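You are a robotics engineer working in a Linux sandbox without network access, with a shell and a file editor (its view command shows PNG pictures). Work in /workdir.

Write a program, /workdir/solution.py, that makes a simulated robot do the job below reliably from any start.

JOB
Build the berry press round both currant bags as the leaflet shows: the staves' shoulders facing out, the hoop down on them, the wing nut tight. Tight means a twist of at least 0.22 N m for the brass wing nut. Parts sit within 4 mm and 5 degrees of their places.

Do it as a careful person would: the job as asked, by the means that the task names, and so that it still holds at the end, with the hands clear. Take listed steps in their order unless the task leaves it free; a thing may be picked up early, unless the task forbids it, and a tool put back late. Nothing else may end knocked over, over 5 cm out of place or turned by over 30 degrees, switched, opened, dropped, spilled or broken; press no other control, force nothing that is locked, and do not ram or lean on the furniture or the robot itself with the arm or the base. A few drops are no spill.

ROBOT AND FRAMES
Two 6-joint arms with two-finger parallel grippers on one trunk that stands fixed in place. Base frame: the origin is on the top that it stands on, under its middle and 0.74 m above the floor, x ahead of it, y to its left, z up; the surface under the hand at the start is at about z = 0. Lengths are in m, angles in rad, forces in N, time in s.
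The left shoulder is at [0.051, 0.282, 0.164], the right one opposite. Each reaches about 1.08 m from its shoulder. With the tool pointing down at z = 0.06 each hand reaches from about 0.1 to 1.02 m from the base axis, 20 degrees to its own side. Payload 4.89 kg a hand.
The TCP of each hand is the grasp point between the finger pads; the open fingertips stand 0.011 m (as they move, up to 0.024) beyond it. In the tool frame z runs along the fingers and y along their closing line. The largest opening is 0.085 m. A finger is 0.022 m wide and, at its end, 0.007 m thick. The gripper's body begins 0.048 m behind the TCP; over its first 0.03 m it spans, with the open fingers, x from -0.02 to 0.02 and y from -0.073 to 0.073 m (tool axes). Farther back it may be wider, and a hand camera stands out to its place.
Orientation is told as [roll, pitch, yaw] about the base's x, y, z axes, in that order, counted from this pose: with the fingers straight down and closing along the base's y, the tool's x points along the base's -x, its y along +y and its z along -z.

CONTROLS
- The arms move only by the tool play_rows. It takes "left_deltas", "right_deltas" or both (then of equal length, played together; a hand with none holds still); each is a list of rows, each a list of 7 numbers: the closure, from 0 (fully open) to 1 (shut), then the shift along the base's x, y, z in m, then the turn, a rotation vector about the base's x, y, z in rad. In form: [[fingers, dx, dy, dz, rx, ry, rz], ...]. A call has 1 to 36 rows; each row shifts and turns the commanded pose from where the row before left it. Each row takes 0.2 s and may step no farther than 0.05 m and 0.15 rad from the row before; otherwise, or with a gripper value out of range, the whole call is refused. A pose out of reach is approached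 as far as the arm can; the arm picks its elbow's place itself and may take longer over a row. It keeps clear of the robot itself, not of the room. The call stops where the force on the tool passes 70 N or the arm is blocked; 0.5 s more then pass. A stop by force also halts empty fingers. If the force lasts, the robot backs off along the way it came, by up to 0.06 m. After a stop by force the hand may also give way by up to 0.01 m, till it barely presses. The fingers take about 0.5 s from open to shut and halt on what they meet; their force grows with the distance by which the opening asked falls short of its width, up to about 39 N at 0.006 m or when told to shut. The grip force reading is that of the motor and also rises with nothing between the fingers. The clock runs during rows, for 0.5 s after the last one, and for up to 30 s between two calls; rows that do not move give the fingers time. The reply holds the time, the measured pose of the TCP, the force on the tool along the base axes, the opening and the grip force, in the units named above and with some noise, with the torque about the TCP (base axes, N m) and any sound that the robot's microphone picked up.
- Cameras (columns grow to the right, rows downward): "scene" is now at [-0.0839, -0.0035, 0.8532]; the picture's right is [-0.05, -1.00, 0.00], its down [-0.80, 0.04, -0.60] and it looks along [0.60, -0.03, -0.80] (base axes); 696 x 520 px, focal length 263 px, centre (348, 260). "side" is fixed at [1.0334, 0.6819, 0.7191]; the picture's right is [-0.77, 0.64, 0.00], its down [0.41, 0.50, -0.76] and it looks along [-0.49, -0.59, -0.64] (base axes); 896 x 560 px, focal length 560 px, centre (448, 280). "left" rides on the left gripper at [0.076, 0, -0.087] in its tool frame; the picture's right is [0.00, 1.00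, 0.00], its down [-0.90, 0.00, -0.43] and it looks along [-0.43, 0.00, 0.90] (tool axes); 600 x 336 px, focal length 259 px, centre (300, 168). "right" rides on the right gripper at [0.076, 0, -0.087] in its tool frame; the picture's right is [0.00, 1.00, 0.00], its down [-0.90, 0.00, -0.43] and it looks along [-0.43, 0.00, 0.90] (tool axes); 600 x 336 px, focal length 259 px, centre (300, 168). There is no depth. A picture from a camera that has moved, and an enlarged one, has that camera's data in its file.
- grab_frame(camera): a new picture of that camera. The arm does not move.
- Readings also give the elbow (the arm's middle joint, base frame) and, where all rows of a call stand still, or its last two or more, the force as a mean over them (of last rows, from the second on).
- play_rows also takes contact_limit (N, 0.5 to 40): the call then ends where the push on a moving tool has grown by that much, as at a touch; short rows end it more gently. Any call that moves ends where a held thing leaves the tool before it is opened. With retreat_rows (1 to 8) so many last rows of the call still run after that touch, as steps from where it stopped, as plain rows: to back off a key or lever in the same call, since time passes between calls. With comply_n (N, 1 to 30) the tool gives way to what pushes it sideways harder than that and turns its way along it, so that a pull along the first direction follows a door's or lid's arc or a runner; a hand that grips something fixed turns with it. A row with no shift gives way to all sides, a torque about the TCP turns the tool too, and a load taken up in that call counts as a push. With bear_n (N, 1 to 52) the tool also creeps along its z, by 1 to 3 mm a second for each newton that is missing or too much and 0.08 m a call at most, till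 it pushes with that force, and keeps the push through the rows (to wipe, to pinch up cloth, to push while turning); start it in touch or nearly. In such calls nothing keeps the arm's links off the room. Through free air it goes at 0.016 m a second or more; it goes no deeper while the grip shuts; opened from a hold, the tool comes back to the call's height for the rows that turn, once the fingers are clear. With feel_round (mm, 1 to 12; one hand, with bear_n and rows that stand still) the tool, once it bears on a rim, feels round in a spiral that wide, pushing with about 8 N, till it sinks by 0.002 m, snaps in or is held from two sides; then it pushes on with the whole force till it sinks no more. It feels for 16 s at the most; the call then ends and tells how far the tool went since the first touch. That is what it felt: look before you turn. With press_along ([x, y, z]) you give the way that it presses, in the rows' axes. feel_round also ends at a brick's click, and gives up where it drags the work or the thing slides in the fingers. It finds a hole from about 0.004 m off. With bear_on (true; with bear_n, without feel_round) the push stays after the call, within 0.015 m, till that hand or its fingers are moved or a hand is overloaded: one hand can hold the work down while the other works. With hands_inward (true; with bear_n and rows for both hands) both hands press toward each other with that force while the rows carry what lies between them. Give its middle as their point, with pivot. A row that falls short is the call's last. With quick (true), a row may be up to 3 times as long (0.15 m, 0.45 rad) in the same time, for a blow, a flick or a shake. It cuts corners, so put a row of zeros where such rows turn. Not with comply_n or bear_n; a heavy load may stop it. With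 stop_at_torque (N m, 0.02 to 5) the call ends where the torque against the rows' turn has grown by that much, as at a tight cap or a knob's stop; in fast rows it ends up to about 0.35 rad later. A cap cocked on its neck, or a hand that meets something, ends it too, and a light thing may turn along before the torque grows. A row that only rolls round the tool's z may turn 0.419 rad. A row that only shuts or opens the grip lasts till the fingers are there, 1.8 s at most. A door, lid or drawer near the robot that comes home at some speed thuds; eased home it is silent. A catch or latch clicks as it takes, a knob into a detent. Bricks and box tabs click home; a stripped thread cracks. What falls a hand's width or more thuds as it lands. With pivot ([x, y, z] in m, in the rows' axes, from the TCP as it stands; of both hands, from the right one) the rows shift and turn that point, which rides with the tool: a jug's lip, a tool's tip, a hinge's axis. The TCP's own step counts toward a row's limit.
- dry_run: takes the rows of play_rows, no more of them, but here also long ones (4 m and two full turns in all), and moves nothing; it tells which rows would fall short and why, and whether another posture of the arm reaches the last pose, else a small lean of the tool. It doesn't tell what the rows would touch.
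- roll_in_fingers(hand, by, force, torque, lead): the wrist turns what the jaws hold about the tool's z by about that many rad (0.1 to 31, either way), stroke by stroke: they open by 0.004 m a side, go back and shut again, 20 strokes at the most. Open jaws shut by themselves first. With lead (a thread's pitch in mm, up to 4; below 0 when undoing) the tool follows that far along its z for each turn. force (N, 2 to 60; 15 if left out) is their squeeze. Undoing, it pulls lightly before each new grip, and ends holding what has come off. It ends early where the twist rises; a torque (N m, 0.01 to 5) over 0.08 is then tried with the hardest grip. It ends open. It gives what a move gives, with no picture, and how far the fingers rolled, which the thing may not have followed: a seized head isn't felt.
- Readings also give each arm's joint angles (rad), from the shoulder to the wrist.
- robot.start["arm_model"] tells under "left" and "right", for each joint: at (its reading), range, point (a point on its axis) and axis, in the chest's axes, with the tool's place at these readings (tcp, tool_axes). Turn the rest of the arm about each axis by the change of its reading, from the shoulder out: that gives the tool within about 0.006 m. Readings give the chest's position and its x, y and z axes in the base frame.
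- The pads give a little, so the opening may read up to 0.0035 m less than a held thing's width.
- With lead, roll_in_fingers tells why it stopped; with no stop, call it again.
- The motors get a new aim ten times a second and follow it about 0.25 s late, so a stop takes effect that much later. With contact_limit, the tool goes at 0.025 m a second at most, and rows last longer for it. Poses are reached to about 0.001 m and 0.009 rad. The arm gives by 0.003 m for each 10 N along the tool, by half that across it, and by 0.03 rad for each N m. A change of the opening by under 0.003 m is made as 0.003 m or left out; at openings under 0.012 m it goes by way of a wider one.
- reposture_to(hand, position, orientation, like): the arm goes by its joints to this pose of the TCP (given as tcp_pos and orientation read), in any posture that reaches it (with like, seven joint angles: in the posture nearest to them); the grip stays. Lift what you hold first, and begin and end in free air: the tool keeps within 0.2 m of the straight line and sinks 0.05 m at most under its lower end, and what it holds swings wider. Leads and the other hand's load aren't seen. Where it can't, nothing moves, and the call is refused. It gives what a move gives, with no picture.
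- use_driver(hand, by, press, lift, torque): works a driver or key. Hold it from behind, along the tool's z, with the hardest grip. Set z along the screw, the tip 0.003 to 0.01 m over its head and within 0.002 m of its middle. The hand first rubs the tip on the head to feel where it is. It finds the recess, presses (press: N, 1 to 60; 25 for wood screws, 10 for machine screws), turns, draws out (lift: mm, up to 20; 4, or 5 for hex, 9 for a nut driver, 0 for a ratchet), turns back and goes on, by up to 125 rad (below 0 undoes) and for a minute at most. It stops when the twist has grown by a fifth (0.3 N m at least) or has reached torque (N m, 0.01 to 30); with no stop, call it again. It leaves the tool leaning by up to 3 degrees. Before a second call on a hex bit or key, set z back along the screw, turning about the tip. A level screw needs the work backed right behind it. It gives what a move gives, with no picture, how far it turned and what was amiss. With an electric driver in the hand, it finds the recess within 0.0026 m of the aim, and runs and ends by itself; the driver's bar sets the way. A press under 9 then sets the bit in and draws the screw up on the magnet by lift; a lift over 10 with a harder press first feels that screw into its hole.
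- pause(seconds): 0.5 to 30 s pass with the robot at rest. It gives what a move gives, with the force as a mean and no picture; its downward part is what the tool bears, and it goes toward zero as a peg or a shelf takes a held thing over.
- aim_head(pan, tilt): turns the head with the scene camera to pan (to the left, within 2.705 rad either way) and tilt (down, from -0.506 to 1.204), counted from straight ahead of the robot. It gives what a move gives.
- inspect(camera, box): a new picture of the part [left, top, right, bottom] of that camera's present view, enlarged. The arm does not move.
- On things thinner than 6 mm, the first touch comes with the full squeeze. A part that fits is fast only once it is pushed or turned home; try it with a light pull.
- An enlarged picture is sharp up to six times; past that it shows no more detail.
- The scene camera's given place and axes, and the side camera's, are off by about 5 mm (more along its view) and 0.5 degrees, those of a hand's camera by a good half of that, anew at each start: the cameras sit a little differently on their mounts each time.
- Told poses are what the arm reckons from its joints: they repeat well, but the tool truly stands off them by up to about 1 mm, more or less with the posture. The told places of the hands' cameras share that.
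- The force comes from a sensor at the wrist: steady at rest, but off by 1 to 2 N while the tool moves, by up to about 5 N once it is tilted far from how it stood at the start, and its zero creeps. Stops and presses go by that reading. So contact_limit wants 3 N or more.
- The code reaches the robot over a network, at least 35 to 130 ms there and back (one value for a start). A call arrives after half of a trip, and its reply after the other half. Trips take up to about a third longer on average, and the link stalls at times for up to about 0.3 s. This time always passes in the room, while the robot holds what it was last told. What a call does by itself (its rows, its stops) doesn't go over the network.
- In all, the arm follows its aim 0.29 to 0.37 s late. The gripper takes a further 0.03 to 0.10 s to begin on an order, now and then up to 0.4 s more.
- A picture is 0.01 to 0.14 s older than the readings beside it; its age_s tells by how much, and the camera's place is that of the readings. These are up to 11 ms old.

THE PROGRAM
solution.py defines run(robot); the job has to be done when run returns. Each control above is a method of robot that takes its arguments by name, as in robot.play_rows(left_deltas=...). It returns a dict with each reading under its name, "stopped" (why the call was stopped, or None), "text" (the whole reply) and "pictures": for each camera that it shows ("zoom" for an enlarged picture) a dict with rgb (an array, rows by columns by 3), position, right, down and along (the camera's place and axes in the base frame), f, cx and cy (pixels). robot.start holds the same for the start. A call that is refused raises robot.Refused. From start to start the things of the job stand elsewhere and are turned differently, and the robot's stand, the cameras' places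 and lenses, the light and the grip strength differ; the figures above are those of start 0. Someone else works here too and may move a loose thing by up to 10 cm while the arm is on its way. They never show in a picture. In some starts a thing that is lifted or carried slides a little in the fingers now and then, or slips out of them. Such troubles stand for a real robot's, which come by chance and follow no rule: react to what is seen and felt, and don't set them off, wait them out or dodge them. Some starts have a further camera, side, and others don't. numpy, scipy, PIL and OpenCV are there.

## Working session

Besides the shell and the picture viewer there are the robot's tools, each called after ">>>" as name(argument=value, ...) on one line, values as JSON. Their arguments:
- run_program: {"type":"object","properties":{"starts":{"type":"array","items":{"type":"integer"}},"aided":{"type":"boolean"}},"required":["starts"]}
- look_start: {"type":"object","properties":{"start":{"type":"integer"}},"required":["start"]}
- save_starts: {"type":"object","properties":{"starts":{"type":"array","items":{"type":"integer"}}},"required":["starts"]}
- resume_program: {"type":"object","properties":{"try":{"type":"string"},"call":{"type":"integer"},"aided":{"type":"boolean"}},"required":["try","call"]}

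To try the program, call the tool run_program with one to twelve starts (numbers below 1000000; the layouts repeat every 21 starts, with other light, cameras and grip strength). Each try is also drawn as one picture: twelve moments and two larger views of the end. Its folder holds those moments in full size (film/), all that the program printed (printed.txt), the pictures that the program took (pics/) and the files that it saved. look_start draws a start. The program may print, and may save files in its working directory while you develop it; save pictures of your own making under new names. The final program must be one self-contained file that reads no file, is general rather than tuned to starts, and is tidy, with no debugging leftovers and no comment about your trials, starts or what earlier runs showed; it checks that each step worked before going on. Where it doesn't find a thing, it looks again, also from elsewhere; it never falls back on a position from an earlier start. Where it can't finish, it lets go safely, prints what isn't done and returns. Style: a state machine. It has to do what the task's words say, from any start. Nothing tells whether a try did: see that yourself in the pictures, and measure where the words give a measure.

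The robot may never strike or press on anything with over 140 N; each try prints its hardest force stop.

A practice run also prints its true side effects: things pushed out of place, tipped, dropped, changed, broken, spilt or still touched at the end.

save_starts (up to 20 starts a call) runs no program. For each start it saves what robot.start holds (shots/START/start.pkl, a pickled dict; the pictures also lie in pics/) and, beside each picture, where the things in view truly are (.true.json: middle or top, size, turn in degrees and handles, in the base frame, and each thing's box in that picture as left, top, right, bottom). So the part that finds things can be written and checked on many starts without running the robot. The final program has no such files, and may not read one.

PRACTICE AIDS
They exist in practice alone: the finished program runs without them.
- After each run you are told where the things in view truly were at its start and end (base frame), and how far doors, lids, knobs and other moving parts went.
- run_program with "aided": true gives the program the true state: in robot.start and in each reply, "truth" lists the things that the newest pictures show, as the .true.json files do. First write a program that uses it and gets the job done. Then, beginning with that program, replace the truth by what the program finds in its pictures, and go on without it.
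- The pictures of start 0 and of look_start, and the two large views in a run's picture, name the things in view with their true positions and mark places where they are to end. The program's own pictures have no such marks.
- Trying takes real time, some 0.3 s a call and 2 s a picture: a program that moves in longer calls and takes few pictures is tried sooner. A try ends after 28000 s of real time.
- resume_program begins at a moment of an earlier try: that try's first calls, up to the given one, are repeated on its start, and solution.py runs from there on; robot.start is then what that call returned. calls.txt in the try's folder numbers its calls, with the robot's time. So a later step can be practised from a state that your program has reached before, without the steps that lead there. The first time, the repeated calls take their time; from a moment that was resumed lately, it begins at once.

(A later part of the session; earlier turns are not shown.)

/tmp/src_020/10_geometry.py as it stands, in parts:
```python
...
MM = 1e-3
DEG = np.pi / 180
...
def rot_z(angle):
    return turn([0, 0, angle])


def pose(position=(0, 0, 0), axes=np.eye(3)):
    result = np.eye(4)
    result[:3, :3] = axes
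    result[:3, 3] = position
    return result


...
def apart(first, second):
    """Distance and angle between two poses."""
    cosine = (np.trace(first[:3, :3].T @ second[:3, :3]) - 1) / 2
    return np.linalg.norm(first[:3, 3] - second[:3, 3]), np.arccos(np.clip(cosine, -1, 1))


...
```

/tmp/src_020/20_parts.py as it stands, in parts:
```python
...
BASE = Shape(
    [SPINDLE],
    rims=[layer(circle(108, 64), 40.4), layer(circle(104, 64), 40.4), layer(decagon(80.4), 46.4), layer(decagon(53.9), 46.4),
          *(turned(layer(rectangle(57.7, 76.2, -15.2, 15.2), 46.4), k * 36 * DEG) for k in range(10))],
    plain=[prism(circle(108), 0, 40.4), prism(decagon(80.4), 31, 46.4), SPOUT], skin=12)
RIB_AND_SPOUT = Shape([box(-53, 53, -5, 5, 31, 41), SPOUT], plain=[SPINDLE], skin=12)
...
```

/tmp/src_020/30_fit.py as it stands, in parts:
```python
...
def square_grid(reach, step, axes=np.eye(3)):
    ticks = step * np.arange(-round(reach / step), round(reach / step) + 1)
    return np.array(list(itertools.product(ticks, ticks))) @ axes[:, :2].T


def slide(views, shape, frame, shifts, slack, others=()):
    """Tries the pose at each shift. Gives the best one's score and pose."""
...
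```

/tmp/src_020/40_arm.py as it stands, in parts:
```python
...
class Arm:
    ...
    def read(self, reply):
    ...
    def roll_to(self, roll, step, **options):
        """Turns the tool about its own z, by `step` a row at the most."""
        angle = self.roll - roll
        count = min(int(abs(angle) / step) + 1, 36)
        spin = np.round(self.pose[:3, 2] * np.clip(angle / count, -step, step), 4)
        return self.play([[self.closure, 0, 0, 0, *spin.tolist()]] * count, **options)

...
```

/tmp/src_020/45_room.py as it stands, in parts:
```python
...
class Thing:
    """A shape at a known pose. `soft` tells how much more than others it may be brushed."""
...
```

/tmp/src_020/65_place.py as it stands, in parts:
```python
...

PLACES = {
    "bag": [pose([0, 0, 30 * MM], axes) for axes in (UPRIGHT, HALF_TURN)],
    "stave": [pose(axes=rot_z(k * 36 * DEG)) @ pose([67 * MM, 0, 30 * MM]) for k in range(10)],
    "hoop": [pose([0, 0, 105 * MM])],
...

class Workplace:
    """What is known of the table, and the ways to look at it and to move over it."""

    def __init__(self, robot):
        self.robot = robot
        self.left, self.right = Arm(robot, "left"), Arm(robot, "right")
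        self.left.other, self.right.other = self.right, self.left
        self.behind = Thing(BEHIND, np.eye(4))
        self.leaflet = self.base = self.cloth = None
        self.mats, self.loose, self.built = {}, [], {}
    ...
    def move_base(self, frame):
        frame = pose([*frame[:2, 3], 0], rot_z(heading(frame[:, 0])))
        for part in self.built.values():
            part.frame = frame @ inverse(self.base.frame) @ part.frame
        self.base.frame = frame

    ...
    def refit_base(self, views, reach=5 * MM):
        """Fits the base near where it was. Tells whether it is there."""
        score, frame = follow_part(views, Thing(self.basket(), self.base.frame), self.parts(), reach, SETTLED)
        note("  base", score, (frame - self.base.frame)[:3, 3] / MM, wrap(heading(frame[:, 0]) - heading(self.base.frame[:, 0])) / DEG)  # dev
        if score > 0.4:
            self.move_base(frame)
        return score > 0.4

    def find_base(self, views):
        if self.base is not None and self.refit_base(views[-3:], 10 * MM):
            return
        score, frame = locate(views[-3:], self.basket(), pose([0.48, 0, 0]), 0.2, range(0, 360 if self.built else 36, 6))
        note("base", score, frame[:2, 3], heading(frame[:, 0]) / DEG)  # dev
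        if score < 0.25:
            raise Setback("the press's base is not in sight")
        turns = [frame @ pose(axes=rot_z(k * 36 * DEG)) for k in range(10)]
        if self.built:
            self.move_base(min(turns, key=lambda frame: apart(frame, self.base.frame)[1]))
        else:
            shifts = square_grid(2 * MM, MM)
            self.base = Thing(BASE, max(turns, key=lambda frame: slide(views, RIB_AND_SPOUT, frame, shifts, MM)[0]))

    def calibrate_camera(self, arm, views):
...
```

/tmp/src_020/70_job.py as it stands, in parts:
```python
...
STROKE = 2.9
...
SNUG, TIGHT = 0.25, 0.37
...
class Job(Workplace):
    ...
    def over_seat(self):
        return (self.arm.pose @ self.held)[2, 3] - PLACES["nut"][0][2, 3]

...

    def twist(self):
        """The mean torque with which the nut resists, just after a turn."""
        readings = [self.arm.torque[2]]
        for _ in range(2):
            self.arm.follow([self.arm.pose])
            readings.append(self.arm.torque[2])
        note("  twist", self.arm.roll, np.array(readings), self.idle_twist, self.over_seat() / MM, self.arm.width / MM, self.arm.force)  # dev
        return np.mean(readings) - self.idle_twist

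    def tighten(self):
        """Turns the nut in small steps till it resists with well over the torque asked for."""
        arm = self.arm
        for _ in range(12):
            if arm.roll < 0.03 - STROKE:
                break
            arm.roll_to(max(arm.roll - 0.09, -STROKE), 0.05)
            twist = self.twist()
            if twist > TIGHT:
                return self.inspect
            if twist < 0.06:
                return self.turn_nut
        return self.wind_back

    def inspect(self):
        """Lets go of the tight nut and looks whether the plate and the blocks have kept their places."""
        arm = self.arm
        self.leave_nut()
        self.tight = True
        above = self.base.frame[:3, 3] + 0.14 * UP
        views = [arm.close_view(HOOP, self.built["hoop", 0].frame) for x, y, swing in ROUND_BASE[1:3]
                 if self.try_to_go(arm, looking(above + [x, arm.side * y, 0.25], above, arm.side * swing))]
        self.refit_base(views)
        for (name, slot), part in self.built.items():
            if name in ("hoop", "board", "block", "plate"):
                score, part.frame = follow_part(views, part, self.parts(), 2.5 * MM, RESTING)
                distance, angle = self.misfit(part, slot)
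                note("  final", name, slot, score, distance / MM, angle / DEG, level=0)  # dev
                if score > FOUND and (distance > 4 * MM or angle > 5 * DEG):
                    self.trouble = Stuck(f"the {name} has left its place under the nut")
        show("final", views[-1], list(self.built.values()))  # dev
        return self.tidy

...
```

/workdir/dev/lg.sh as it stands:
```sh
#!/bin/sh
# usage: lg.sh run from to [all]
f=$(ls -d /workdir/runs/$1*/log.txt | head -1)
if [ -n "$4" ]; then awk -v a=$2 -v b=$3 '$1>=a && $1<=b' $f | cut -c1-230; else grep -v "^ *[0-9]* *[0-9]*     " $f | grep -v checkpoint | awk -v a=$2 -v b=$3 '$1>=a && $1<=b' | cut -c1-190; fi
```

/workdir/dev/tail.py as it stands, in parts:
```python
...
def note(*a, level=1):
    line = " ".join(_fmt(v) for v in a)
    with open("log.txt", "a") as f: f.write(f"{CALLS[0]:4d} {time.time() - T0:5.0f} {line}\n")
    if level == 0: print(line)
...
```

```bash
cd /workdir; cat > dev/sub.py <<'EOF'
def sub(p, old, new):
    p='/workdir/src/'+p; s=open(p).read(); assert s.count(old)==1, (p, old, s.count(old)); open(p,'w').write(s.replace(old,new))
def cut(p, a, b, new):
    p='/workdir/src/'+p; s=open(p).read(); assert s.count(a)==1, (p,a,s.count(a)); i=s.index(a); j=s.index(b,i); open(p,'w').write(s[:i]+new+s[j:])
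EOF
python - <<'EOF'
exec(open('/workdir/dev/sub.py').read())
cut('70_job.py','    def twist(self):','    def inspect(self):','''    def tighten(self):
        """Turns the nut in short steps till it resists twice in a row with well over the torque asked for.

        It does not linger, since a held twist can work the parts under the nut out of their places.
        """
        arm, twists = self.arm, [0.0]
        for _ in range(12):
            if arm.roll < 0.03 - STROKE:
                break
            arm.roll_to(max(arm.roll - 0.1, -STROKE), 0.11)
            twists = [twists[-1], arm.torque[2] - self.idle_twist]
            note("  twist", arm.roll, twists[-1], self.over_seat() / MM, arm.width / MM, arm.reply["clock"])  # dev
            if min(twists) > SNUG and np.mean(twists) > TIGHT:
                return self.inspect
            if max(twists) < 0.06:
                return self.turn_nut
        return self.wind_back

''')
sub('65_place.py','''        turns = [frame @ pose(axes=rot_z(k * 36 * DEG)) for k in range(10)]
        if self.built:
            self.move_base(min(turns, key=lambda frame: apart(frame, self.base.frame)[1]))
        else:
            shifts = square_grid(2 * MM, MM)
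            self.base = Thing(BASE, max(turns, key=lambda frame: slide(views, RIB_AND_SPOUT, frame, shifts, MM)[0]))
''','''        if self.built:
            self.move_base(min(frame @ SOCKET_TURNS, key=lambda frame: apart(frame, self.base.frame)[1]))
        else:
            self.base = Thing(BASE, along_rib(views, frame))
''')
sub('65_place.py','''        self.move_base(frame)
        arm.mount = mount
''','''        self.move_base(frame if self.built else along_rib(close, frame))
        arm.mount = mount
''')
sub('65_place.py','''class Workplace:
''','''def along_rib(views, frame):
    """Of the ten turns at which the base's sockets fit, the one at which its rib and its spout fit too."""
    return max(frame @ SOCKET_TURNS, key=lambda turned: slide(views, RIB_AND_SPOUT, turned, square_grid(2 * MM, MM), MM)[0])


class Workplace:
''')
sub('65_place.py','''PLACES = {
''','''SOCKET_TURNS = np.array([pose(axes=rot_z(k * 36 * DEG)) for k in range(10)])
PLACES = {
''')
sub('65_place.py','''[pose(axes=rot_z(k * 36 * DEG)) @ pose([67 * MM, 0, 30 * MM]) for k in range(10)],''','''list(SOCKET_TURNS @ pose([67 * MM, 0, 30 * MM])),''')
EOF
sed -i 's/key=lambda turned: slide(views, RIB_AND_SPOUT, turned,/key=lambda option: slide(views, RIB_AND_SPOUT, option,/' src/65_place.py
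./build.sh; python dev/names.py; echo "/workdir/runs/020_start8/ck0592tight.pkl probe" > dev/resume.txt; cat > dev/exp.py <<'EOF'
def probe(job):
    for a in (job.left, job.right): a.robot = job.robot; a.read(job.robot.start)
    return job.tighten
EOF
```

```text
2173 solution.py
unused globals ['SHOWN', 'json', 'run']
unused attrs ['__getattr__', 'persistent_id', 'persistent_load']
unknown attrs ['FULL', '__dict__']
```

>>> resume_program(try="020_start8", call=592)

```text
start 8: the program ran to its end; ended at 1246 s after 21 calls; force stops 0; side effects: none; picture: runs/022_start8/film.png
truly, at the start (base frame, m): red press base middle [0.482, -0.055, 0.099], turned 90.0 degrees; oak press stave middle [0.402, -0.467, 0.056], turned 180.0 degrees; oak press stave middle [0.538, -0.289, 0.056], turned -172.0 degrees; oak press stave middle [0.322, -0.227, 0.048], turned 94.0 degrees; oak press stave middle [0.402, -0.299, 0.056], turned 180.0 degrees; oak press stave middle [0.353, -0.291, 0.048], turned -105.0 degrees; oak press stave middle [0.519, -0.489, 0.056], turned 170.0 degrees; oak press stave middle [0.623, -0.454, 0.056], turned 153.0 degrees; oak press stave middle [0.347, -0.345, 0.048], turned -74.0 degrees; oak press stave middle [0.467, -0.299, 0.056], turned 0.0 degrees; oak press stave middle [0.434, -0.242, 0.056], turned 102.0 degrees; muslin currant bag middle [0.62, -0.225, 0.043], turned -150.0 degrees; half-round press board middle [0.617, 0.388, 0.022], turned 55.0 degrees; dark press block middle [0.397, 0.389, 0.02], turned 15.0 degrees; muslin currant bag middle [0.517, -0.384, 0.043], turned 108.0 degrees; half-round press board middle [0.609, 0.183, 0.022], turned -90.0 degrees
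truly, at the end (base frame, m): red press base middle [0.482, -0.055, 0.099], turned 90.0 degrees; oak press stave middle [0.433, -0.109, 0.078], turned -125.0 degrees; oak press stave middle [0.535, -0.034, 0.078], turned 18.0 degrees; oak press stave middle [0.471, 0.013, 0.078], turned 90.0 degrees; oak press stave middle [0.536, -0.075, 0.078], turned -18.0 degrees; oak press stave middle [0.408, -0.076, 0.078], turned -161.0 degrees; oak press stave middle [0.408, -0.035, 0.078], turned 163.0 degrees; oak press stave middle [0.472, -0.122, 0.078], turned -90.0 degrees; oak press stave middle [0.511, -0.109, 0.078], turned -53.0 degrees; oak press stave middle [0.432, -0.001, 0.078], turned 127.0 degrees; oak press stave middle [0.51, 0.0, 0.078], turned 54.0 degrees; muslin currant bag middle [0.502, -0.055, 0.065], turned -91.0 degrees; half-round press board middle [0.504, -0.054, 0.114], turned -90.0 degrees; dark press block middle [0.471, -0.029, 0.14], turned 91.0 degrees; muslin currant bag middle [0.442, -0.053, 0.065], turned 91.0 degrees; half-round press board middle [0.44, -0.053, 0.114], turned 91.0 degrees
  final hoop 0 0.689 0.765 0.47
  final board 0 0.627 2.05 0.595
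  final board 1 0.599 1.86 0.828
  final block 0 0.596 1.38 0.84
  final block 1 0.651 0.396 0.971
  final plate 0 0.673 0.913 0.261
The press is built and its nut is tight.
```

```bash
cd /workdir
grep twist runs/022_start8/log.txt; for s in 4 15 16; do echo == $s; dev/lg.sh 020_start$s 0 2000 | grep -v "audit\|again" | grep -B7 -A9 '!!' | cut -c1-170; done
```

```text
 593     5   twist 1.65 0.2 0.92 30.4 1198.6
 594     7   twist 1.55 0.44 0.918 30.4 1199.6
 595    10   twist 1.45 0.57 0.818 30.8 1200.6
== 4
 427   690   gripped -0.1 28.7 [3.6 -1.7 1.7]
 431   699   in hand 0.807 0.758 [-2.3 -0.1 0.7] [-0.078 0.035 0.289] 11.9
 432   700   base 0.756 [-0.8 -1.3 0.4] 0.265
 435   708   lowered [-0.192 -0.163 0.496] [4 -0.4 1.1] [0.13 0.39 0.21] True
 441   712   base 0.733 [0.204 -0.186 0.301] -0.0763
 442   713   seen 0.749 newest 0.712 [-0.318 0.405 0.077] 0.396 tilt 0.287 z 30
 442   713   misfit 0.738 0.452
 442   713 !! Setback no stave is in sight
 444   715 leaflet 0.729 [0.277 0.003] 2.03
 470   731   base 0.646 [2.5 0.9 0.1] 0.0653
 470   740 stock right missing {}
 470   741 == stave 6 right [0.468 -0.249 0.058] merit 0.955 16 10 give 0 t 844.2
 473   747   seen 0.821 newest 0.821 [-1.6 -0.4 -0.1] 0.788 tilt 0.296 z 9.52
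 476   749   seen 0.834 newest 0.814 [0.3 0.7 -1.1] 0.216 tilt 0.122 z 8.51
 479   752   gripped -0.1 28.8 [2 0.1 0.7]
 482   758   in hand 0.831 0.786 [-0.241 0.48 0.025] [-0.298 -0.056 -0.007] 11.9
 483   759   base 0.726 [-2.9 0.7 0.7] -0.187
== 15
 327   507   misfit 0.753 0.0405
 327   510 == stave 1 right [0.475 -0.369 0.058] merit 0.792 16 10 give 0 t 606.7
 330   514   seen 0.672 newest 0.672 [-0.233 0.002 -0.02] 0.468 tilt 0.119 z 10
 333   516   seen 0.749 newest 0.811 [-0.11 -0.087 -0.707] 0.179 tilt 0.0948 z 9.32
 336   519   gripped 0.2 39 [-1.1 -1.7 1.3]
 337   520 no route right [0.494 -0.052 0.25]
 337   521 no route right [0.494 -0.052 0.25]
 337   521 !! Setback there is no way for the right arm
 340   535   in hand 0.839 0.786 [0.007 -0.371 0.251] [-0.023 0.158 0.196] 12.2
 343   538   lowered [0 0.6 0.9] [-0.7 -2.2 1.9] [0.28 -0.1 0.02] True
 349   542   seen 0.8 newest 0.733 [0.3 -0.5 1.1] 0.639 tilt 0.175 z 8.99
 349   545 == stave 1 right [0.411 -0.425 0.056] merit 0.792 16 10 give 0 t 652.2
 352   550   seen 0.758 newest 0.758 [0.171 0.31 0.064] 1.09 tilt 0.128 z 8.09
 355   552   seen 0.793 newest 0.806 [-0.5 -1.1 1.6] 0.446 tilt 0.165 z 9.71
 358   555   gripped 0.2 39.4 [0.7 1 -0.6]
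 362   567   in hand 0.83 0.776 [0.3 -0.26 0.705] [-0.229 0.302 0.171] 12.2
 363   568   base 0.704 [-0.152 -0.059 -0.093] -0.0758
== 16
 439   657   lowered [0.9 -0.7 0.7] [-0.4 0.2 0.6] [-0.03 0 0.02] True
 445   661   base 0.75 [-0.101 -0.198 0.027] 0.078
 446   662   seen 0.8 newest 0.742 [0.153 -0.097 0.593] 0.425 tilt 0.295 z 100.5
 446   662   misfit 1.73 0.484
 446   665 == block 0 left [0.443 0.359 0.021] merit 0.571 16 10 give 0 t 838.1
 449   669   seen 0.857 newest 0.857 [0.215 0.529 -0.039] 0.32 tilt 0.415 z 8.62
 452   671   seen 0.517 newest 0.0722 [0.11 -0.054 -0.255] 0.193 tilt 0.554 z 8.22
 452   671 !! Setback the block is not where it was
 454   674 leaflet 0.803 [0.257 0.004] 1.72
 480   687   base 0.605 [1.8 0.6 -0.2] -0.225
 480   692 stock left missing {}
 480   696 == block 0 left [0.526 0.32 0.02] merit 0.571 16 10 give 0 t 869.7
 483   702   seen 0.87 newest 0.87 [0.648 -0.514 -0.034] 0.304 tilt 0.434 z 8.24
 486   703   seen 0.856 newest 0.772 [-0.086 -0.048 -0.623] 0.294 tilt 0.615 z 7.65
 489   706   gripped 0 24.9 [-0.1 0 0.9]
 493   713   in hand 0.815 0.777 [0.113 0.254 -0.101] [-0.1 0.4 -0.9] 24
 494   714   base 0.791 [-1.7 0.2 -0.2] 0.257
```

```bash
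cd /workdir; grep -h " seen " runs/020_start*/log.txt | awk '{print $6}' | sort -n | head -12 | tr '\n' ' '; echo; grep -h " seen " runs/020_start*/log.txt | awk '{print $4}' | sort -n | head -8 | tr '\n' ' '; echo;  grep -h " seen " runs/020_start*/log.txt | wc -l; grep -h "in hand" runs/020_start*/log.txt | awk '{print ($5>$6)?$5:$6}' | sort -n | head -8 | tr '\n' ' '; echo; grep -h "  base " runs/020_start*/log.txt | awk '{print $4}' | sort -n | head -8 | tr '\n' ' '; echo; grep -h "misfit" runs/020_start*/log.txt | awk '{print $4}' | sort -rn | head -12 | tr '\n' ' '; echo;  grep -h "misfit" runs/020_start*/log.txt | awk '{print $5}' | sort -rn | head -8 | tr '\n' ' '; echo; grep -h "stock" runs/020_start*/log.txt | cut -c12-150 | sort | uniq -c
```

```text
0.0722 0.522 0.535 0.552 0.563 0.583 0.588 0.589 0.594 0.609 0.622 0.625 
0.517 0.571 0.609 0.649 0.657 0.661 0.663 0.665 
482
0.612 0.653 0.673 0.679 0.702 0.725 0.732 0.738 
0.589 0.603 0.605 0.609 0.613 0.617 0.626 0.63 
2.87 2.77 2.68 2.53 2.24 2.06 2.04 1.99 1.95 1.95 1.82 1.73 
1.12 1.1 1.09 1.06 1.04 1.02 1 0.998 
      1 stock left missing {'nut': 1}
      2 stock left missing {'stave': 1}
      8 stock left missing {}
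      6 stock right missing {'hoop': 1, 'board': 2, 'block': 2, 'nut': 1}
      1 stock right missing {'stave': 1, 'hoop': 1, 'board': 2, 'block': 2, 'nut': 1}
      1 stock right missing {'stave': 2}
      1 stock right missing {}
```

```bash
cd /workdir; grep -E "search|stock|mount" runs/020_start4/log.txt | head -70 | cut -c1-120; grep -l "missing {'nut'" runs/020_start*/log.txt
```

```text
  53    56 mount right 6 [-0.9 3.2 1.2] [-0.082 -0.15 0.227] 0.869 [0.455 -0.02] 84.6
  53    72       search bag False 0.631 0.549 0.569
  53    73       search bag False 0.58 0.511 0.614
  53    75       search stave False 0.684 0.635 0.616
  53    76       search stave False 0.672 0.541 0.616
  53    77       search stave False 0.67 0.63 0.554
  53    79       search stave False 0.646 0.542 0.711
  53    81       search stave False 0.644 0.476 0.665
  53    83       search stave False 0.644 0.198 0.275
  53    86       search stave False 0.614 0.529 0.485
  53    89       search stave False 0.61 0.523 0.703
  53    92       search stave False 0.589 0.505 0.625
  53    95       search stave False 0.544 0.497 0.639
  53    98       search stave False 0.529 0.475 0.567
  53   101       search stave False 0.289 0.198 0.296
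  53   102       search stave False 0.284 0.0593 0
  53   105       search stave False 0.208 0.198 0.296
  53   107       search stave False 0.195 0.187 0.287
  53   111       search stave False 0.178 0.0849 0.328
  53   114       search plate False 0.646 0.472 0.768
  53   119       search stave True 0.644 0.329 0.318
  53   124       search stave True 0.615 0.522 0.49
  53   129       search stave True 0.289 0.329 0.318
  53   133       search stave True 0.284 0.103 0.262
  53   138       search stave True 0.208 0.329 0.318
  53   141       search stave True 0.195 0.3 0.296
  53   144       search stave True 0.178 0.0939 0.279
  53   144 stock right missing {'stave': 1, 'hoop': 1, 'board': 2, 'block': 2, 'nut': 1}
  91   184 mount left 6 [-1.6 0.2 3.4] [-0.354 -0.546 0.576] 0.909 [0.454 -0.02] 84.4
  91   196       search nut False 0.615 0.576 0.57
  91   200       search hoop False 0.66 0.278 0.661
  91   201       search board False 0.62 0.51 0.702
  91   202       search board False 0.616 0.547 0.683
  91   203       search block False 0.678 0.689 0.717
  91   204       search block False 0.659 0.661 0.755
  91   204 stock left missing {'stave': 1}
 116   228       search stave False 0.289 0.0289 0
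 116   230       search stave False 0.287 0.146 0.406
 116   230       search stave False 0.271 0.0325 0
 116   230       search stave False 0.215 0.0331 0
 116   230       search stave False 0.214 0.0553 0
 116   230       search stave False 0.214 0.0702 0
 116   231       search stave False 0.208 0.202 0.431
 116   233       search stave True 0.289 0.0918 0.482
 116   236       search stave True 0.287 0.153 0.313
 116   237       search stave True 0.271 0.0527 0
 116   238       search stave True 0.215 0.0507 0
 116   239       search stave True 0.214 0.0677 0
 116   242       search stave True 0.214 0.116 0.28
 116   244       search stave True 0.208 0.205 0.394
 116   244 stock left missing {'stave': 1}
 142   276       search stave False 0.589 0.521 0.458
 142   277       search stave False 0.559 0.476 0.468
 142   277       search stave False 0.196 0.0758 0
 142   277       search stave False 0.171 0.0643 0
 142   278       search stave False 0.154 0.431 0.47
 142   279       search stave False 0.15 0.119 0.267
 142   279       search stave False 0.144 0.0645 0
 142   279       search stave False 0.142 0.119 0.267
 142   281       search stave True 0.589 0.52 0.454
 142   283       search stave True 0.559 0.476 0.468
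 142   284       search stave True 0.196 0.121 0.371
 142   285       search stave True 0.171 0.132 0.435
 142   287       search stave True 0.154 0.423 0.47
 142   289       search stave True 0.15 0.144 0.36
 142   290       search stave True 0.144 0.0947 0.251
 142   291       search stave True 0.142 0.118 0.273
 142   291 stock right missing {'stave': 2}
 470   739       search stave False 0.6 0.498 0.561
 470   740       search stave False 0.578 0.506 0.58
runs/020_start15/log.txt
```

```bash
cd /workdir; cat dev/why.py; ls runs/020_start15/ck03*; dev/lg.sh 020_start15 327 338 all | cut -c1-170
```

```text
exec(open('/workdir/dev/ck.py').read())
def why(job, arm, frame, grasps, ground, slacks=SLACKS):
    tools = tools_at(frame, grasps)
    index = np.flatnonzero((-tools[:, 2, 2] > np.cos(STEEPEST)) & (np.abs(tools[:, 2, 1]) < 0.65)); out=[len(grasps),len(index)]
    for lift in (0, 0.05, 0.11):
        if len(index):
            lifted = np.array([shifted(tool, lift * UP) for tool in tools[index]])
            out.append(f"reach {posture(arm.side,lifted)[0].sum()}")
            index = index[arm_room(arm, lifted, ground, arm.other.parking) > 0]; out.append(len(index))
    m,s=rated(arm,frame,grasps,ground,slacks); out.append(f"hand {(m>0).sum()} best {m.max():.2f}")
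    return out
if __name__=='__main__':
  d=glob.glob('/workdir/runs/'+sys.argv[1])[0]; cks=sorted(glob.glob(d+'/ck*.pkl'))
  job=load_ck([f for f in cks if int(os.path.basename(f)[2:6])<=int(sys.argv[2])][-1])
  name=next(n for n in KINDS if job.open_slots(n))
  for part in job.loose:
    if part.kind.name!=name: continue
    note(name,part.middle,'axes',part.frame[:3,:3].T)
    g=Ground(job.things(but=part))
    for arm in (job.left,job.right):
        print(arm.name,'fit',why(job,arm,part.frame,FITTING[name],g),'shift',why(job,arm,part.frame,SHIFTING[name],g))
        t=time.time(); tr=job.plan_shifting(arm,part); print('   ',tr and (tr.merit,tr.goal.round(2)),time.time()-t)
  for c in job.cloth: note('cloth',c.shape.corners.min(0),c.shape.corners.max(0))
runs/020_start15/ck0304.pkl
runs/020_start15/ck0327.pkl
runs/020_start15/ck0349.pkl
runs/020_start15/ck0373.pkl
runs/020_start15/ck0396.pkl
 327   507   seen 0.784 newest 0.741 [-0.183 -0.095 0.705] 0.0657 tilt 0.00824 z 30.7
 327   507   misfit 0.753 0.0405
 327   507 checkpoint  9
 327   510 == stave 1 right [0.475 -0.369 0.058] merit 0.792 16 10 give 0 t 606.7
 328   511     right 3 {} at [354.1 -48.7 194.9] roll 1.5 F [1.3 2.4 -1.6] T [-0.23 0.21 0.12] w 28.1 None
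 329   514     right 31 {} at [521.7 -362.3 213.6] roll -1.57 F [-1 -1.6 0.9] T [0.26 -0.13 0.03] w 28.1 None
 330   514   seen 0.672 newest 0.672 [-0.233 0.002 -0.02] 0.468 tilt 0.119 z 10
 331   515     right 6 {} at [472.3 -362.6 152.6] roll -1.57 F [-1 -1.9 0.7] T [0.3 -0.14 0.02] w 28.1 None
 332   516     right 4 {'contact_limit': 8} at [471.8 -361.8 143.8] roll -1.58 F [-0.6 -2.2 0.7] T [0.34 -0.08 0.02] w 27.7 None
 333   516   seen 0.749 newest 0.811 [-0.11 -0.087 -0.707] 0.179 tilt 0.0948 z 9.32
 334   517     right 4 {} at [471.2 -361.8 142.2] roll -1.58 F [-0.6 -1.7 0.8] T [0.28 -0.09 0.02] w 28.1 None
 335   518     right 8 {'contact_limit': 6} at [471.5 -362.5 113.1] roll -1.58 F [-1.1 -1.6 0.8] T [0.26 -0.15 0.04] w 27.7 None
 336   519     right 3 {} at [471.3 -362.5 113.2] roll -1.58 F [-1.1 -1.7 1.3] T [0.26 -0.09 0.03] w 12.2 None
 336   519   gripped 0.2 39 [-1.1 -1.7 1.3]
 337   520     right 5 {'contact_limit': 20} at [472.1 -362.5 132.7] roll -1.58 F [-0.9 -1.4 0.5] T [0.23 -0.12 0.01] w 12.2 None
 337   520 no route right [0.494 -0.052 0.25]
 337   521 no route right [0.494 -0.052 0.25]
 337   521 !! Setback there is no way for the right arm
 338   522     right 3 {'contact_limit': 15} at [471.8 -362.4 144.1] roll -1.58 F [-0.9 -2 -0.1] T [0.28 -0.12 0.02] w 12.2 None
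```

```bash
cd /workdir && ls && wc -l src/*.py solution.py && cat build.sh
```

```text
__pycache__
build.sh
dev
pics
runs
shots
solution.py
src
start0
   255 src/10_geometry.py
    70 src/20_parts.py
   237 src/30_fit.py
   172 src/40_arm.py
   126 src/45_room.py
   230 src/50_find.py
   222 src/60_plan.py
   269 src/65_place.py
   531 src/70_job.py
  2173 solution.py
  4285 total
#!/bin/sh
cd /workdir
if [ "$1" = final ]; then cat src/*.py | grep -v '# dev$' | sed 's/  # final$//' > solution.py
else cat src/*.py dev/tail.py | grep -v '# final$' > solution.py; fi
python -m py_compile solution.py && wc -l solution.py
```

```bash
cd /workdir && cat src/50_find.py
```

```text
# ---------------------------------------------------------------- finding the parts

VOXEL = 4 * MM
FOUND = 0.5


def ramp(value, low, high):
    return np.clip((value - low) / (high - low), 0, 1)


def colours(view):
    """For each material, how much each pixel looks like it. The table's wood is the reference."""
    logs = cv2.GaussianBlur(np.log(view.rgb.astype(np.float32) + 5), (0, 0), 1.3)
    red, green, blue = logs.transpose(2, 0, 1)
    tones = np.stack([logs.mean(2), red - blue, 2 * green - red - blue])
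    spots = view.on_level(np.indices(view.size).T[::4, ::4], 0)
    few = tones[:, ::4, ::4]
    wood = (few[1] > 0.3) & (few[2] > -0.3) & (spots[..., 0] < 0.68) & (np.abs(spots[..., 1]) < 0.66)
    light, warm, green = tones - np.median(few[:, wood | ~wood.any()], axis=1)[:, None, None]
    yellow = green - 0.16 * warm - 0.06 * light
    plain = (wood & (np.abs(yellow[::4, ::4]) < 0.06)).astype(np.float32)
    around, weight = (cv2.GaussianBlur(image, (0, 0), 20) for image in (plain * yellow[::4, ::4], plain))
    yellow -= cv2.resize(np.minimum(around / (weight + 0.05), 0.01), tuple(view.size))
    return {"oak": ramp(yellow, 0.025, 0.06) * ramp(warm, -0.3, -0.15) * ramp(green, 0.3, 0.2),
            "beech": ramp(yellow, 0.04, 0.08) * ramp(warm, -0.55, -0.45) * ramp(green, 0.3, 0.2),
            "walnut": ramp(green + 0.1 * light, -0.06, -0.12) * ramp(green, -0.45, -0.3) * ramp(warm, -0.6, -0.45),
            "muslin": ramp(warm, -0.9, -0.75) * ramp(warm, -0.25, -0.35) * ramp(light, -0.5, -0.1),
            "iron": ramp(warm, -0.95, -0.8) * ramp(warm, -0.3, -0.45) * ramp(green, 0.03, -0.02) * ramp(light, 0.2, -0.1),
            "brass": ramp(green, 0.15, 0.3) * ramp(warm, -0.4, -0.2)}


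def outline(view, items):
    """The pixels that the posed shapes cover."""
    mask = np.zeros(view.rgb.shape[:2], np.uint8)
    for shape, frame in items:
        for solid in shape.solids:
            corners = carry(frame, solid.corners)
            if view.local(corners)[:, 2].min() > 5 * MM:
                cv2.fillConvexPoly(mask, cv2.convexHull(np.round(view.project(corners)).astype(np.int32)), 1)
    return cv2.dilate(mask, np.ones((5, 5), np.uint8)) > 0


class Kind:
    """One kind of part. `rests` are the ways it can lie, the usual ones first; `twins` are turns that leave it the same."""

    def __init__(self, name, shape, colour, count, usual, unusual=(), twins=(), tilts=(), step=10):
        self.name, self.shape, self.colour, self.count = name, shape, colour, count
        self.usual, self.rests, self.twins = list(usual), [*usual, *unusual], [np.eye(3), *twins]
        self.tilts, self.step = tilts, step
        draw = np.random.default_rng(0).uniform
        cloud = draw(shape.corners.min(0) - 10 * MM, shape.corners.max(0) + 10 * MM, (20000, 3))
        depth = shape.distance(cloud)
        self.inside, self.around = cloud[depth < -0.7 * MM][:90], cloud[(depth > 4 * MM) & (depth < 9 * MM)][:150]

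    def attitudes(self, wide):
        leans = [turn(angle * DEG * axis) for angle in (self.tilts if not wide else (15, 30, 45))
                 for axis in layer(circle(1, 8 if wide else 4), 0)]
        return [rot_z(yaw * DEG) @ lean @ rest for rest in (self.rests if wide else self.usual)
                for lean in (np.eye(3), *leans) for yaw in range(0, 360, 15 if wide else self.step)]


HALF_TURN = rot_z(np.pi)
UPRIGHT = np.eye(3)
ON_SIDES = [rot_y(np.pi / 2), rot_y(-np.pi / 2), rot_x(np.pi / 2), rot_x(-np.pi / 2)]
KINDS = {kind.name: kind for kind in (
    Kind("bag", BAG, "muslin", 2, [UPRIGHT], [*ON_SIDES, rot_x(np.pi)], tilts=(11, 21)),
    Kind("stave", STAVE, "oak", 10, [UPRIGHT, *ON_SIDES]),
    Kind("hoop", HOOP, "iron", 1, [UPRIGHT], twins=[HALF_TURN], step=6),
    Kind("board", BOARD, "beech", 2, [UPRIGHT], [rot_x(np.pi / 2), rot_x(np.pi)], tilts=(11, 21)),
    Kind("block", BLOCK, "walnut", 2, [UPRIGHT], [rot_y(np.pi / 2)], twins=[HALF_TURN], tilts=(11, 21)),
    Kind("plate", PLATE, "iron", 1, [UPRIGHT], [rot_x(np.pi / 2), rot_x(np.pi)], twins=[HALF_TURN], tilts=(11, 21)),
    Kind("nut", NUT, "brass", 1, [UPRIGHT], [rot_x(np.pi / 2), rot_x(np.pi)], twins=[HALF_TURN]))}


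class Part(Thing):
    def __init__(self, kind, frame):
        super().__init__(kind.shape, frame)
        self.kind = kind
        self.placings, self.parked, self.failed_grasps = 0, False, []


def items(things):
    return [(thing.shape, thing.frame) for thing in things]


def nearby(things, point, reach):
    return [thing for thing in things if np.linalg.norm(thing.middle - point) < thing.shape.radius + reach]


def neighbours(part, parts):
    """The shapes and poses of the other parts that may hide a part."""
    return items(other for other in nearby(parts, part.middle, 0.2) if other is not part)


def first(pair):
    return pair[0]


def look_alikes(shape, frame):
    """The other poses in which a stave fills nearly the same room: its shoulder turned round, or at the other end."""
    flips = [HALF_TURN] + [rot_x(np.pi), rot_y(np.pi)] * int(abs(frame[2, 2]) < 0.9)
    return [frame @ pose(shape.middle, flip) @ pose(-shape.middle) for flip in flips] if shape is STAVE else []


def polish(views, shape, frame, others):
    """Fits the pose and those that look nearly the same. Gives the best score and pose."""
    def fitted(guess):
        result = fit(views, shape, guess, others)
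        return edge_score(views, shape, result, others), result

    best = fitted(frame)
    guesses, lengthwise = [best[1], *look_alikes(shape, best[1])], np.outer(np.arange(-24, 25, 1.5) * MM, best[1][:3, 2])
    return max([best, *(fitted(slide(views, shape, guess, lengthwise, MM, others)[1]) for guess in guesses)], key=first)


def locate(views, shape, frame, reach, turns, step=4 * MM):
    """Finds a large thing that stands level within `reach` of a pose, at one of the turns (degrees)."""
    for shifts, angles, slack in ((square_grid(reach, step), turns, 0.8 * step),
                                  (square_grid(2 * step, step / 3), np.arange(-3, 3.1, 0.75), step / 4)):
        frame = max((slide(views, shape, frame @ pose(axes=rot_z(angle * DEG)), shifts, slack) for angle in angles), key=first)[1]
    frame = fit(views, shape, frame, reaches=(2, 1.5, 1), give=FLAT)
    return edge_score(views, shape, frame), frame


class Search:
    """Looks for parts in a box of space that several views show."""

    def __init__(self, views, low, high):
        self.views, self.low = views, np.array(low)
        self.size = np.ceil((np.array(high) - low) / VOXEL).astype(int)
        self.colours = [colours(view) for view in views]
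        points = (self.low + VOXEL * np.indices(self.size).reshape(3, -1).T).astype(np.float32)
        self.pixels = []
        for view in views:
            pixels = np.round(view.project(points)).astype(np.int32)
            self.pixels.append(np.where(view.holds(pixels), pixels[:, 1] * view.size[0] + pixels[:, 0], -1))

    def evidence(self, colour, known):
        """For each voxel, the share of the views that show the colour there and can't explain it."""
        alike = {"oak", "beech"} if colour in ("oak", "beech") else {colour}
        same = [thing for thing in known if thing.shape is LEAFLET or isinstance(thing, Part) and thing.kind.colour in alike]
        total, count = 0.0, 0.5
        for view, maps, pixels in zip(self.views, self.colours, self.pixels):
            weight = np.where(outline(view, items(thing for thing in known if isinstance(thing, Part))), maps[colour], 1)
            weight[outline(view, view.hand + items(same))] = 0
            total = total + np.append(weight * maps[colour], np.float32(0))[pixels]
            count = count + np.append(weight, np.float32(0))[pixels]
        return ((total / count) ** 2).reshape(self.size)

    def guesses(self, kind, evidence, spot, floors, wide):
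        """The poses near a spot that fill the evidence best, with their lowest points at one of the floors."""
        pad = int(2 * kind.shape.radius / VOXEL) + 8
        local = np.pad(evidence, pad)[spot[0]:spot[0] + 2 * pad + 1, spot[1]:spot[1] + 2 * pad + 1]
        strides = np.array([local.shape[1] * local.shape[2], local.shape[2], 1])
        local, reach = local.ravel(), 0.8 * kind.shape.radius
        shifts = np.round(square_grid(reach, VOXEL) / VOXEL).astype(int)
        shifts = shifts[np.linalg.norm(shifts, axis=1) * VOXEL <= reach]
        shifts = np.vstack([shifts + [0, 0, floor] for floor in np.unique(np.round(floors / VOXEL).astype(int))])
        cells = (shifts + pad) @ strides
        ranked = []
        for axes in kind.attitudes(wide):
            lowest = (kind.shape.corners @ axes[2]).min()
            frame = pose(-axes @ kind.shape.middle * [1, 1, 0] - UP * lowest, axes)
            inside, around = (carry(frame, points) for points in (kind.inside, kind.around))
            inside, around = (np.round((points - self.low * UP) / VOXEL).astype(int) @ strides
                              for points in (inside, around[around[:, 2] > 0]))
            rough = np.argsort(-local[cells[:, None] + inside[:12]].sum(1))[:150]
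            worth = local[cells[rough, None] + inside].mean(1) - local[cells[rough, None] + around].mean(1)
            where = (self.low + VOXEL * np.array([*spot, 0])) * [1, 1, 0] + VOXEL * shifts[rough[worth.argmax()]]
            ranked.append((worth.max(), shifted(frame, where)))
        return sorted(ranked, key=first, reverse=True)

    def match(self, kind, guesses, known):
        """The guess that the pictures' edges bear out best, with its score."""
        others = items(nearby([thing for thing in known if isinstance(thing, Part)], guesses[0][1][:3, 3], 0.15))
        shifts = np.vstack([square_grid(6 * MM, 2 * MM) + [0, 0, z * MM] for z in (-8, -4, 0, 4)])
        slid = sorted((slide(self.views, kind.shape, frame, shifts, 1.2 * MM, others) for _, frame in guesses[:40]),
                      key=first, reverse=True)
        fits = [fit(self.views, kind.shape, frame, others, reaches=(3, 2, 1.5)) for _, frame in slid[:6]]
        best = max(fits, key=lambda frame: edge_score(self.views, kind.shape, frame, others))
        return polish(self.views, kind.shape, best, others)

    def find(self, kind, count, known, wide=False):
        """Up to `count` parts of a kind that aren't known yet."""
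        rows, columns = np.indices(self.size[:2])
        found, tried = [], (self.low[0] + VOXEL * rows > 0.69) | (np.abs(self.low[1] + VOXEL * columns) > 0.68)
        for _ in range(count + 6):
            evidence = self.evidence(kind.colour, known + found)
            blobs = (ndimage.gaussian_filter(evidence, 1.2) - ndimage.uniform_filter(evidence, (25, 25, 3))).max(2)
            if kind.colour == "muslin" and not wide:
                blobs[ndimage.binary_dilation(ndimage.minimum_filter(evidence.max(2), 22) > 0.3, iterations=24)] = 0
            spot = np.unravel_index(np.where(tried, 0, blobs).argmax(), blobs.shape)
            floors = np.array([0, 8, 16]) * MM
            if wide:
                under = Ground(known).heights(self.low + VOXEL * np.array([*spot, 0]) + square_grid(0.02, 0.01))
                floors = np.append(floors, np.minimum(under, self.low[2] + VOXEL * self.size[2] - 0.04))
            guesses = self.guesses(kind, evidence, spot, floors, wide)
            score, frame = self.match(kind, guesses, known + found) if guesses[0][0] > 0.08 else (0, None)
            note('      search', kind.name, wide, blobs[spot], guesses[0][0], score, level=2)  # dev
            if score > FOUND and not overlaps(Part(kind, frame), known + found):
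                found.append(Part(kind, frame))
                if len(found) == count:
                    break
            else:
                tried |= np.hypot(rows - spot[0], columns - spot[1]) * VOXEL < 0.6 * kind.shape.radius
        return found

    def cloth(self, known):
        """The largest white heap that is no bag, or None."""
        tall = [thing for thing in known if carry(thing.frame, thing.shape.corners)[:, 2].max() > 0.045]
        solid = self.evidence("muslin", tall)[..., :int((0.1 - self.low[2]) / VOXEL)] > 0.6
        labels, count = ndimage.label(ndimage.binary_opening(solid, np.ones((4, 4, 2))))
        sizes = np.bincount(labels.ravel())[1:]
        if not count or sizes.max() < 3000:
            return None
        points = self.low + VOXEL * np.argwhere(labels == sizes.argmax() + 1)
        points = np.vstack([points, points * [1, 1, 0] - 0.03 * UP]) / MM
        return Thing(Shape([points[ConvexHull(points).vertices]], spacing=200, skin=15), np.eye(4), soft=8)


def overlaps(part, things):
    """Whether a part would sink into the table or into another thing."""
    points = carry(part.frame, part.kind.inside)
    sunk = points[:, 2] < 0
    for thing in nearby(things, part.middle, part.shape.radius):
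        if isinstance(thing, Part):
            sunk |= thing.shape.distance(carry(inverse(thing.frame), points)) < 0
    return sunk.mean() > 0.15
```

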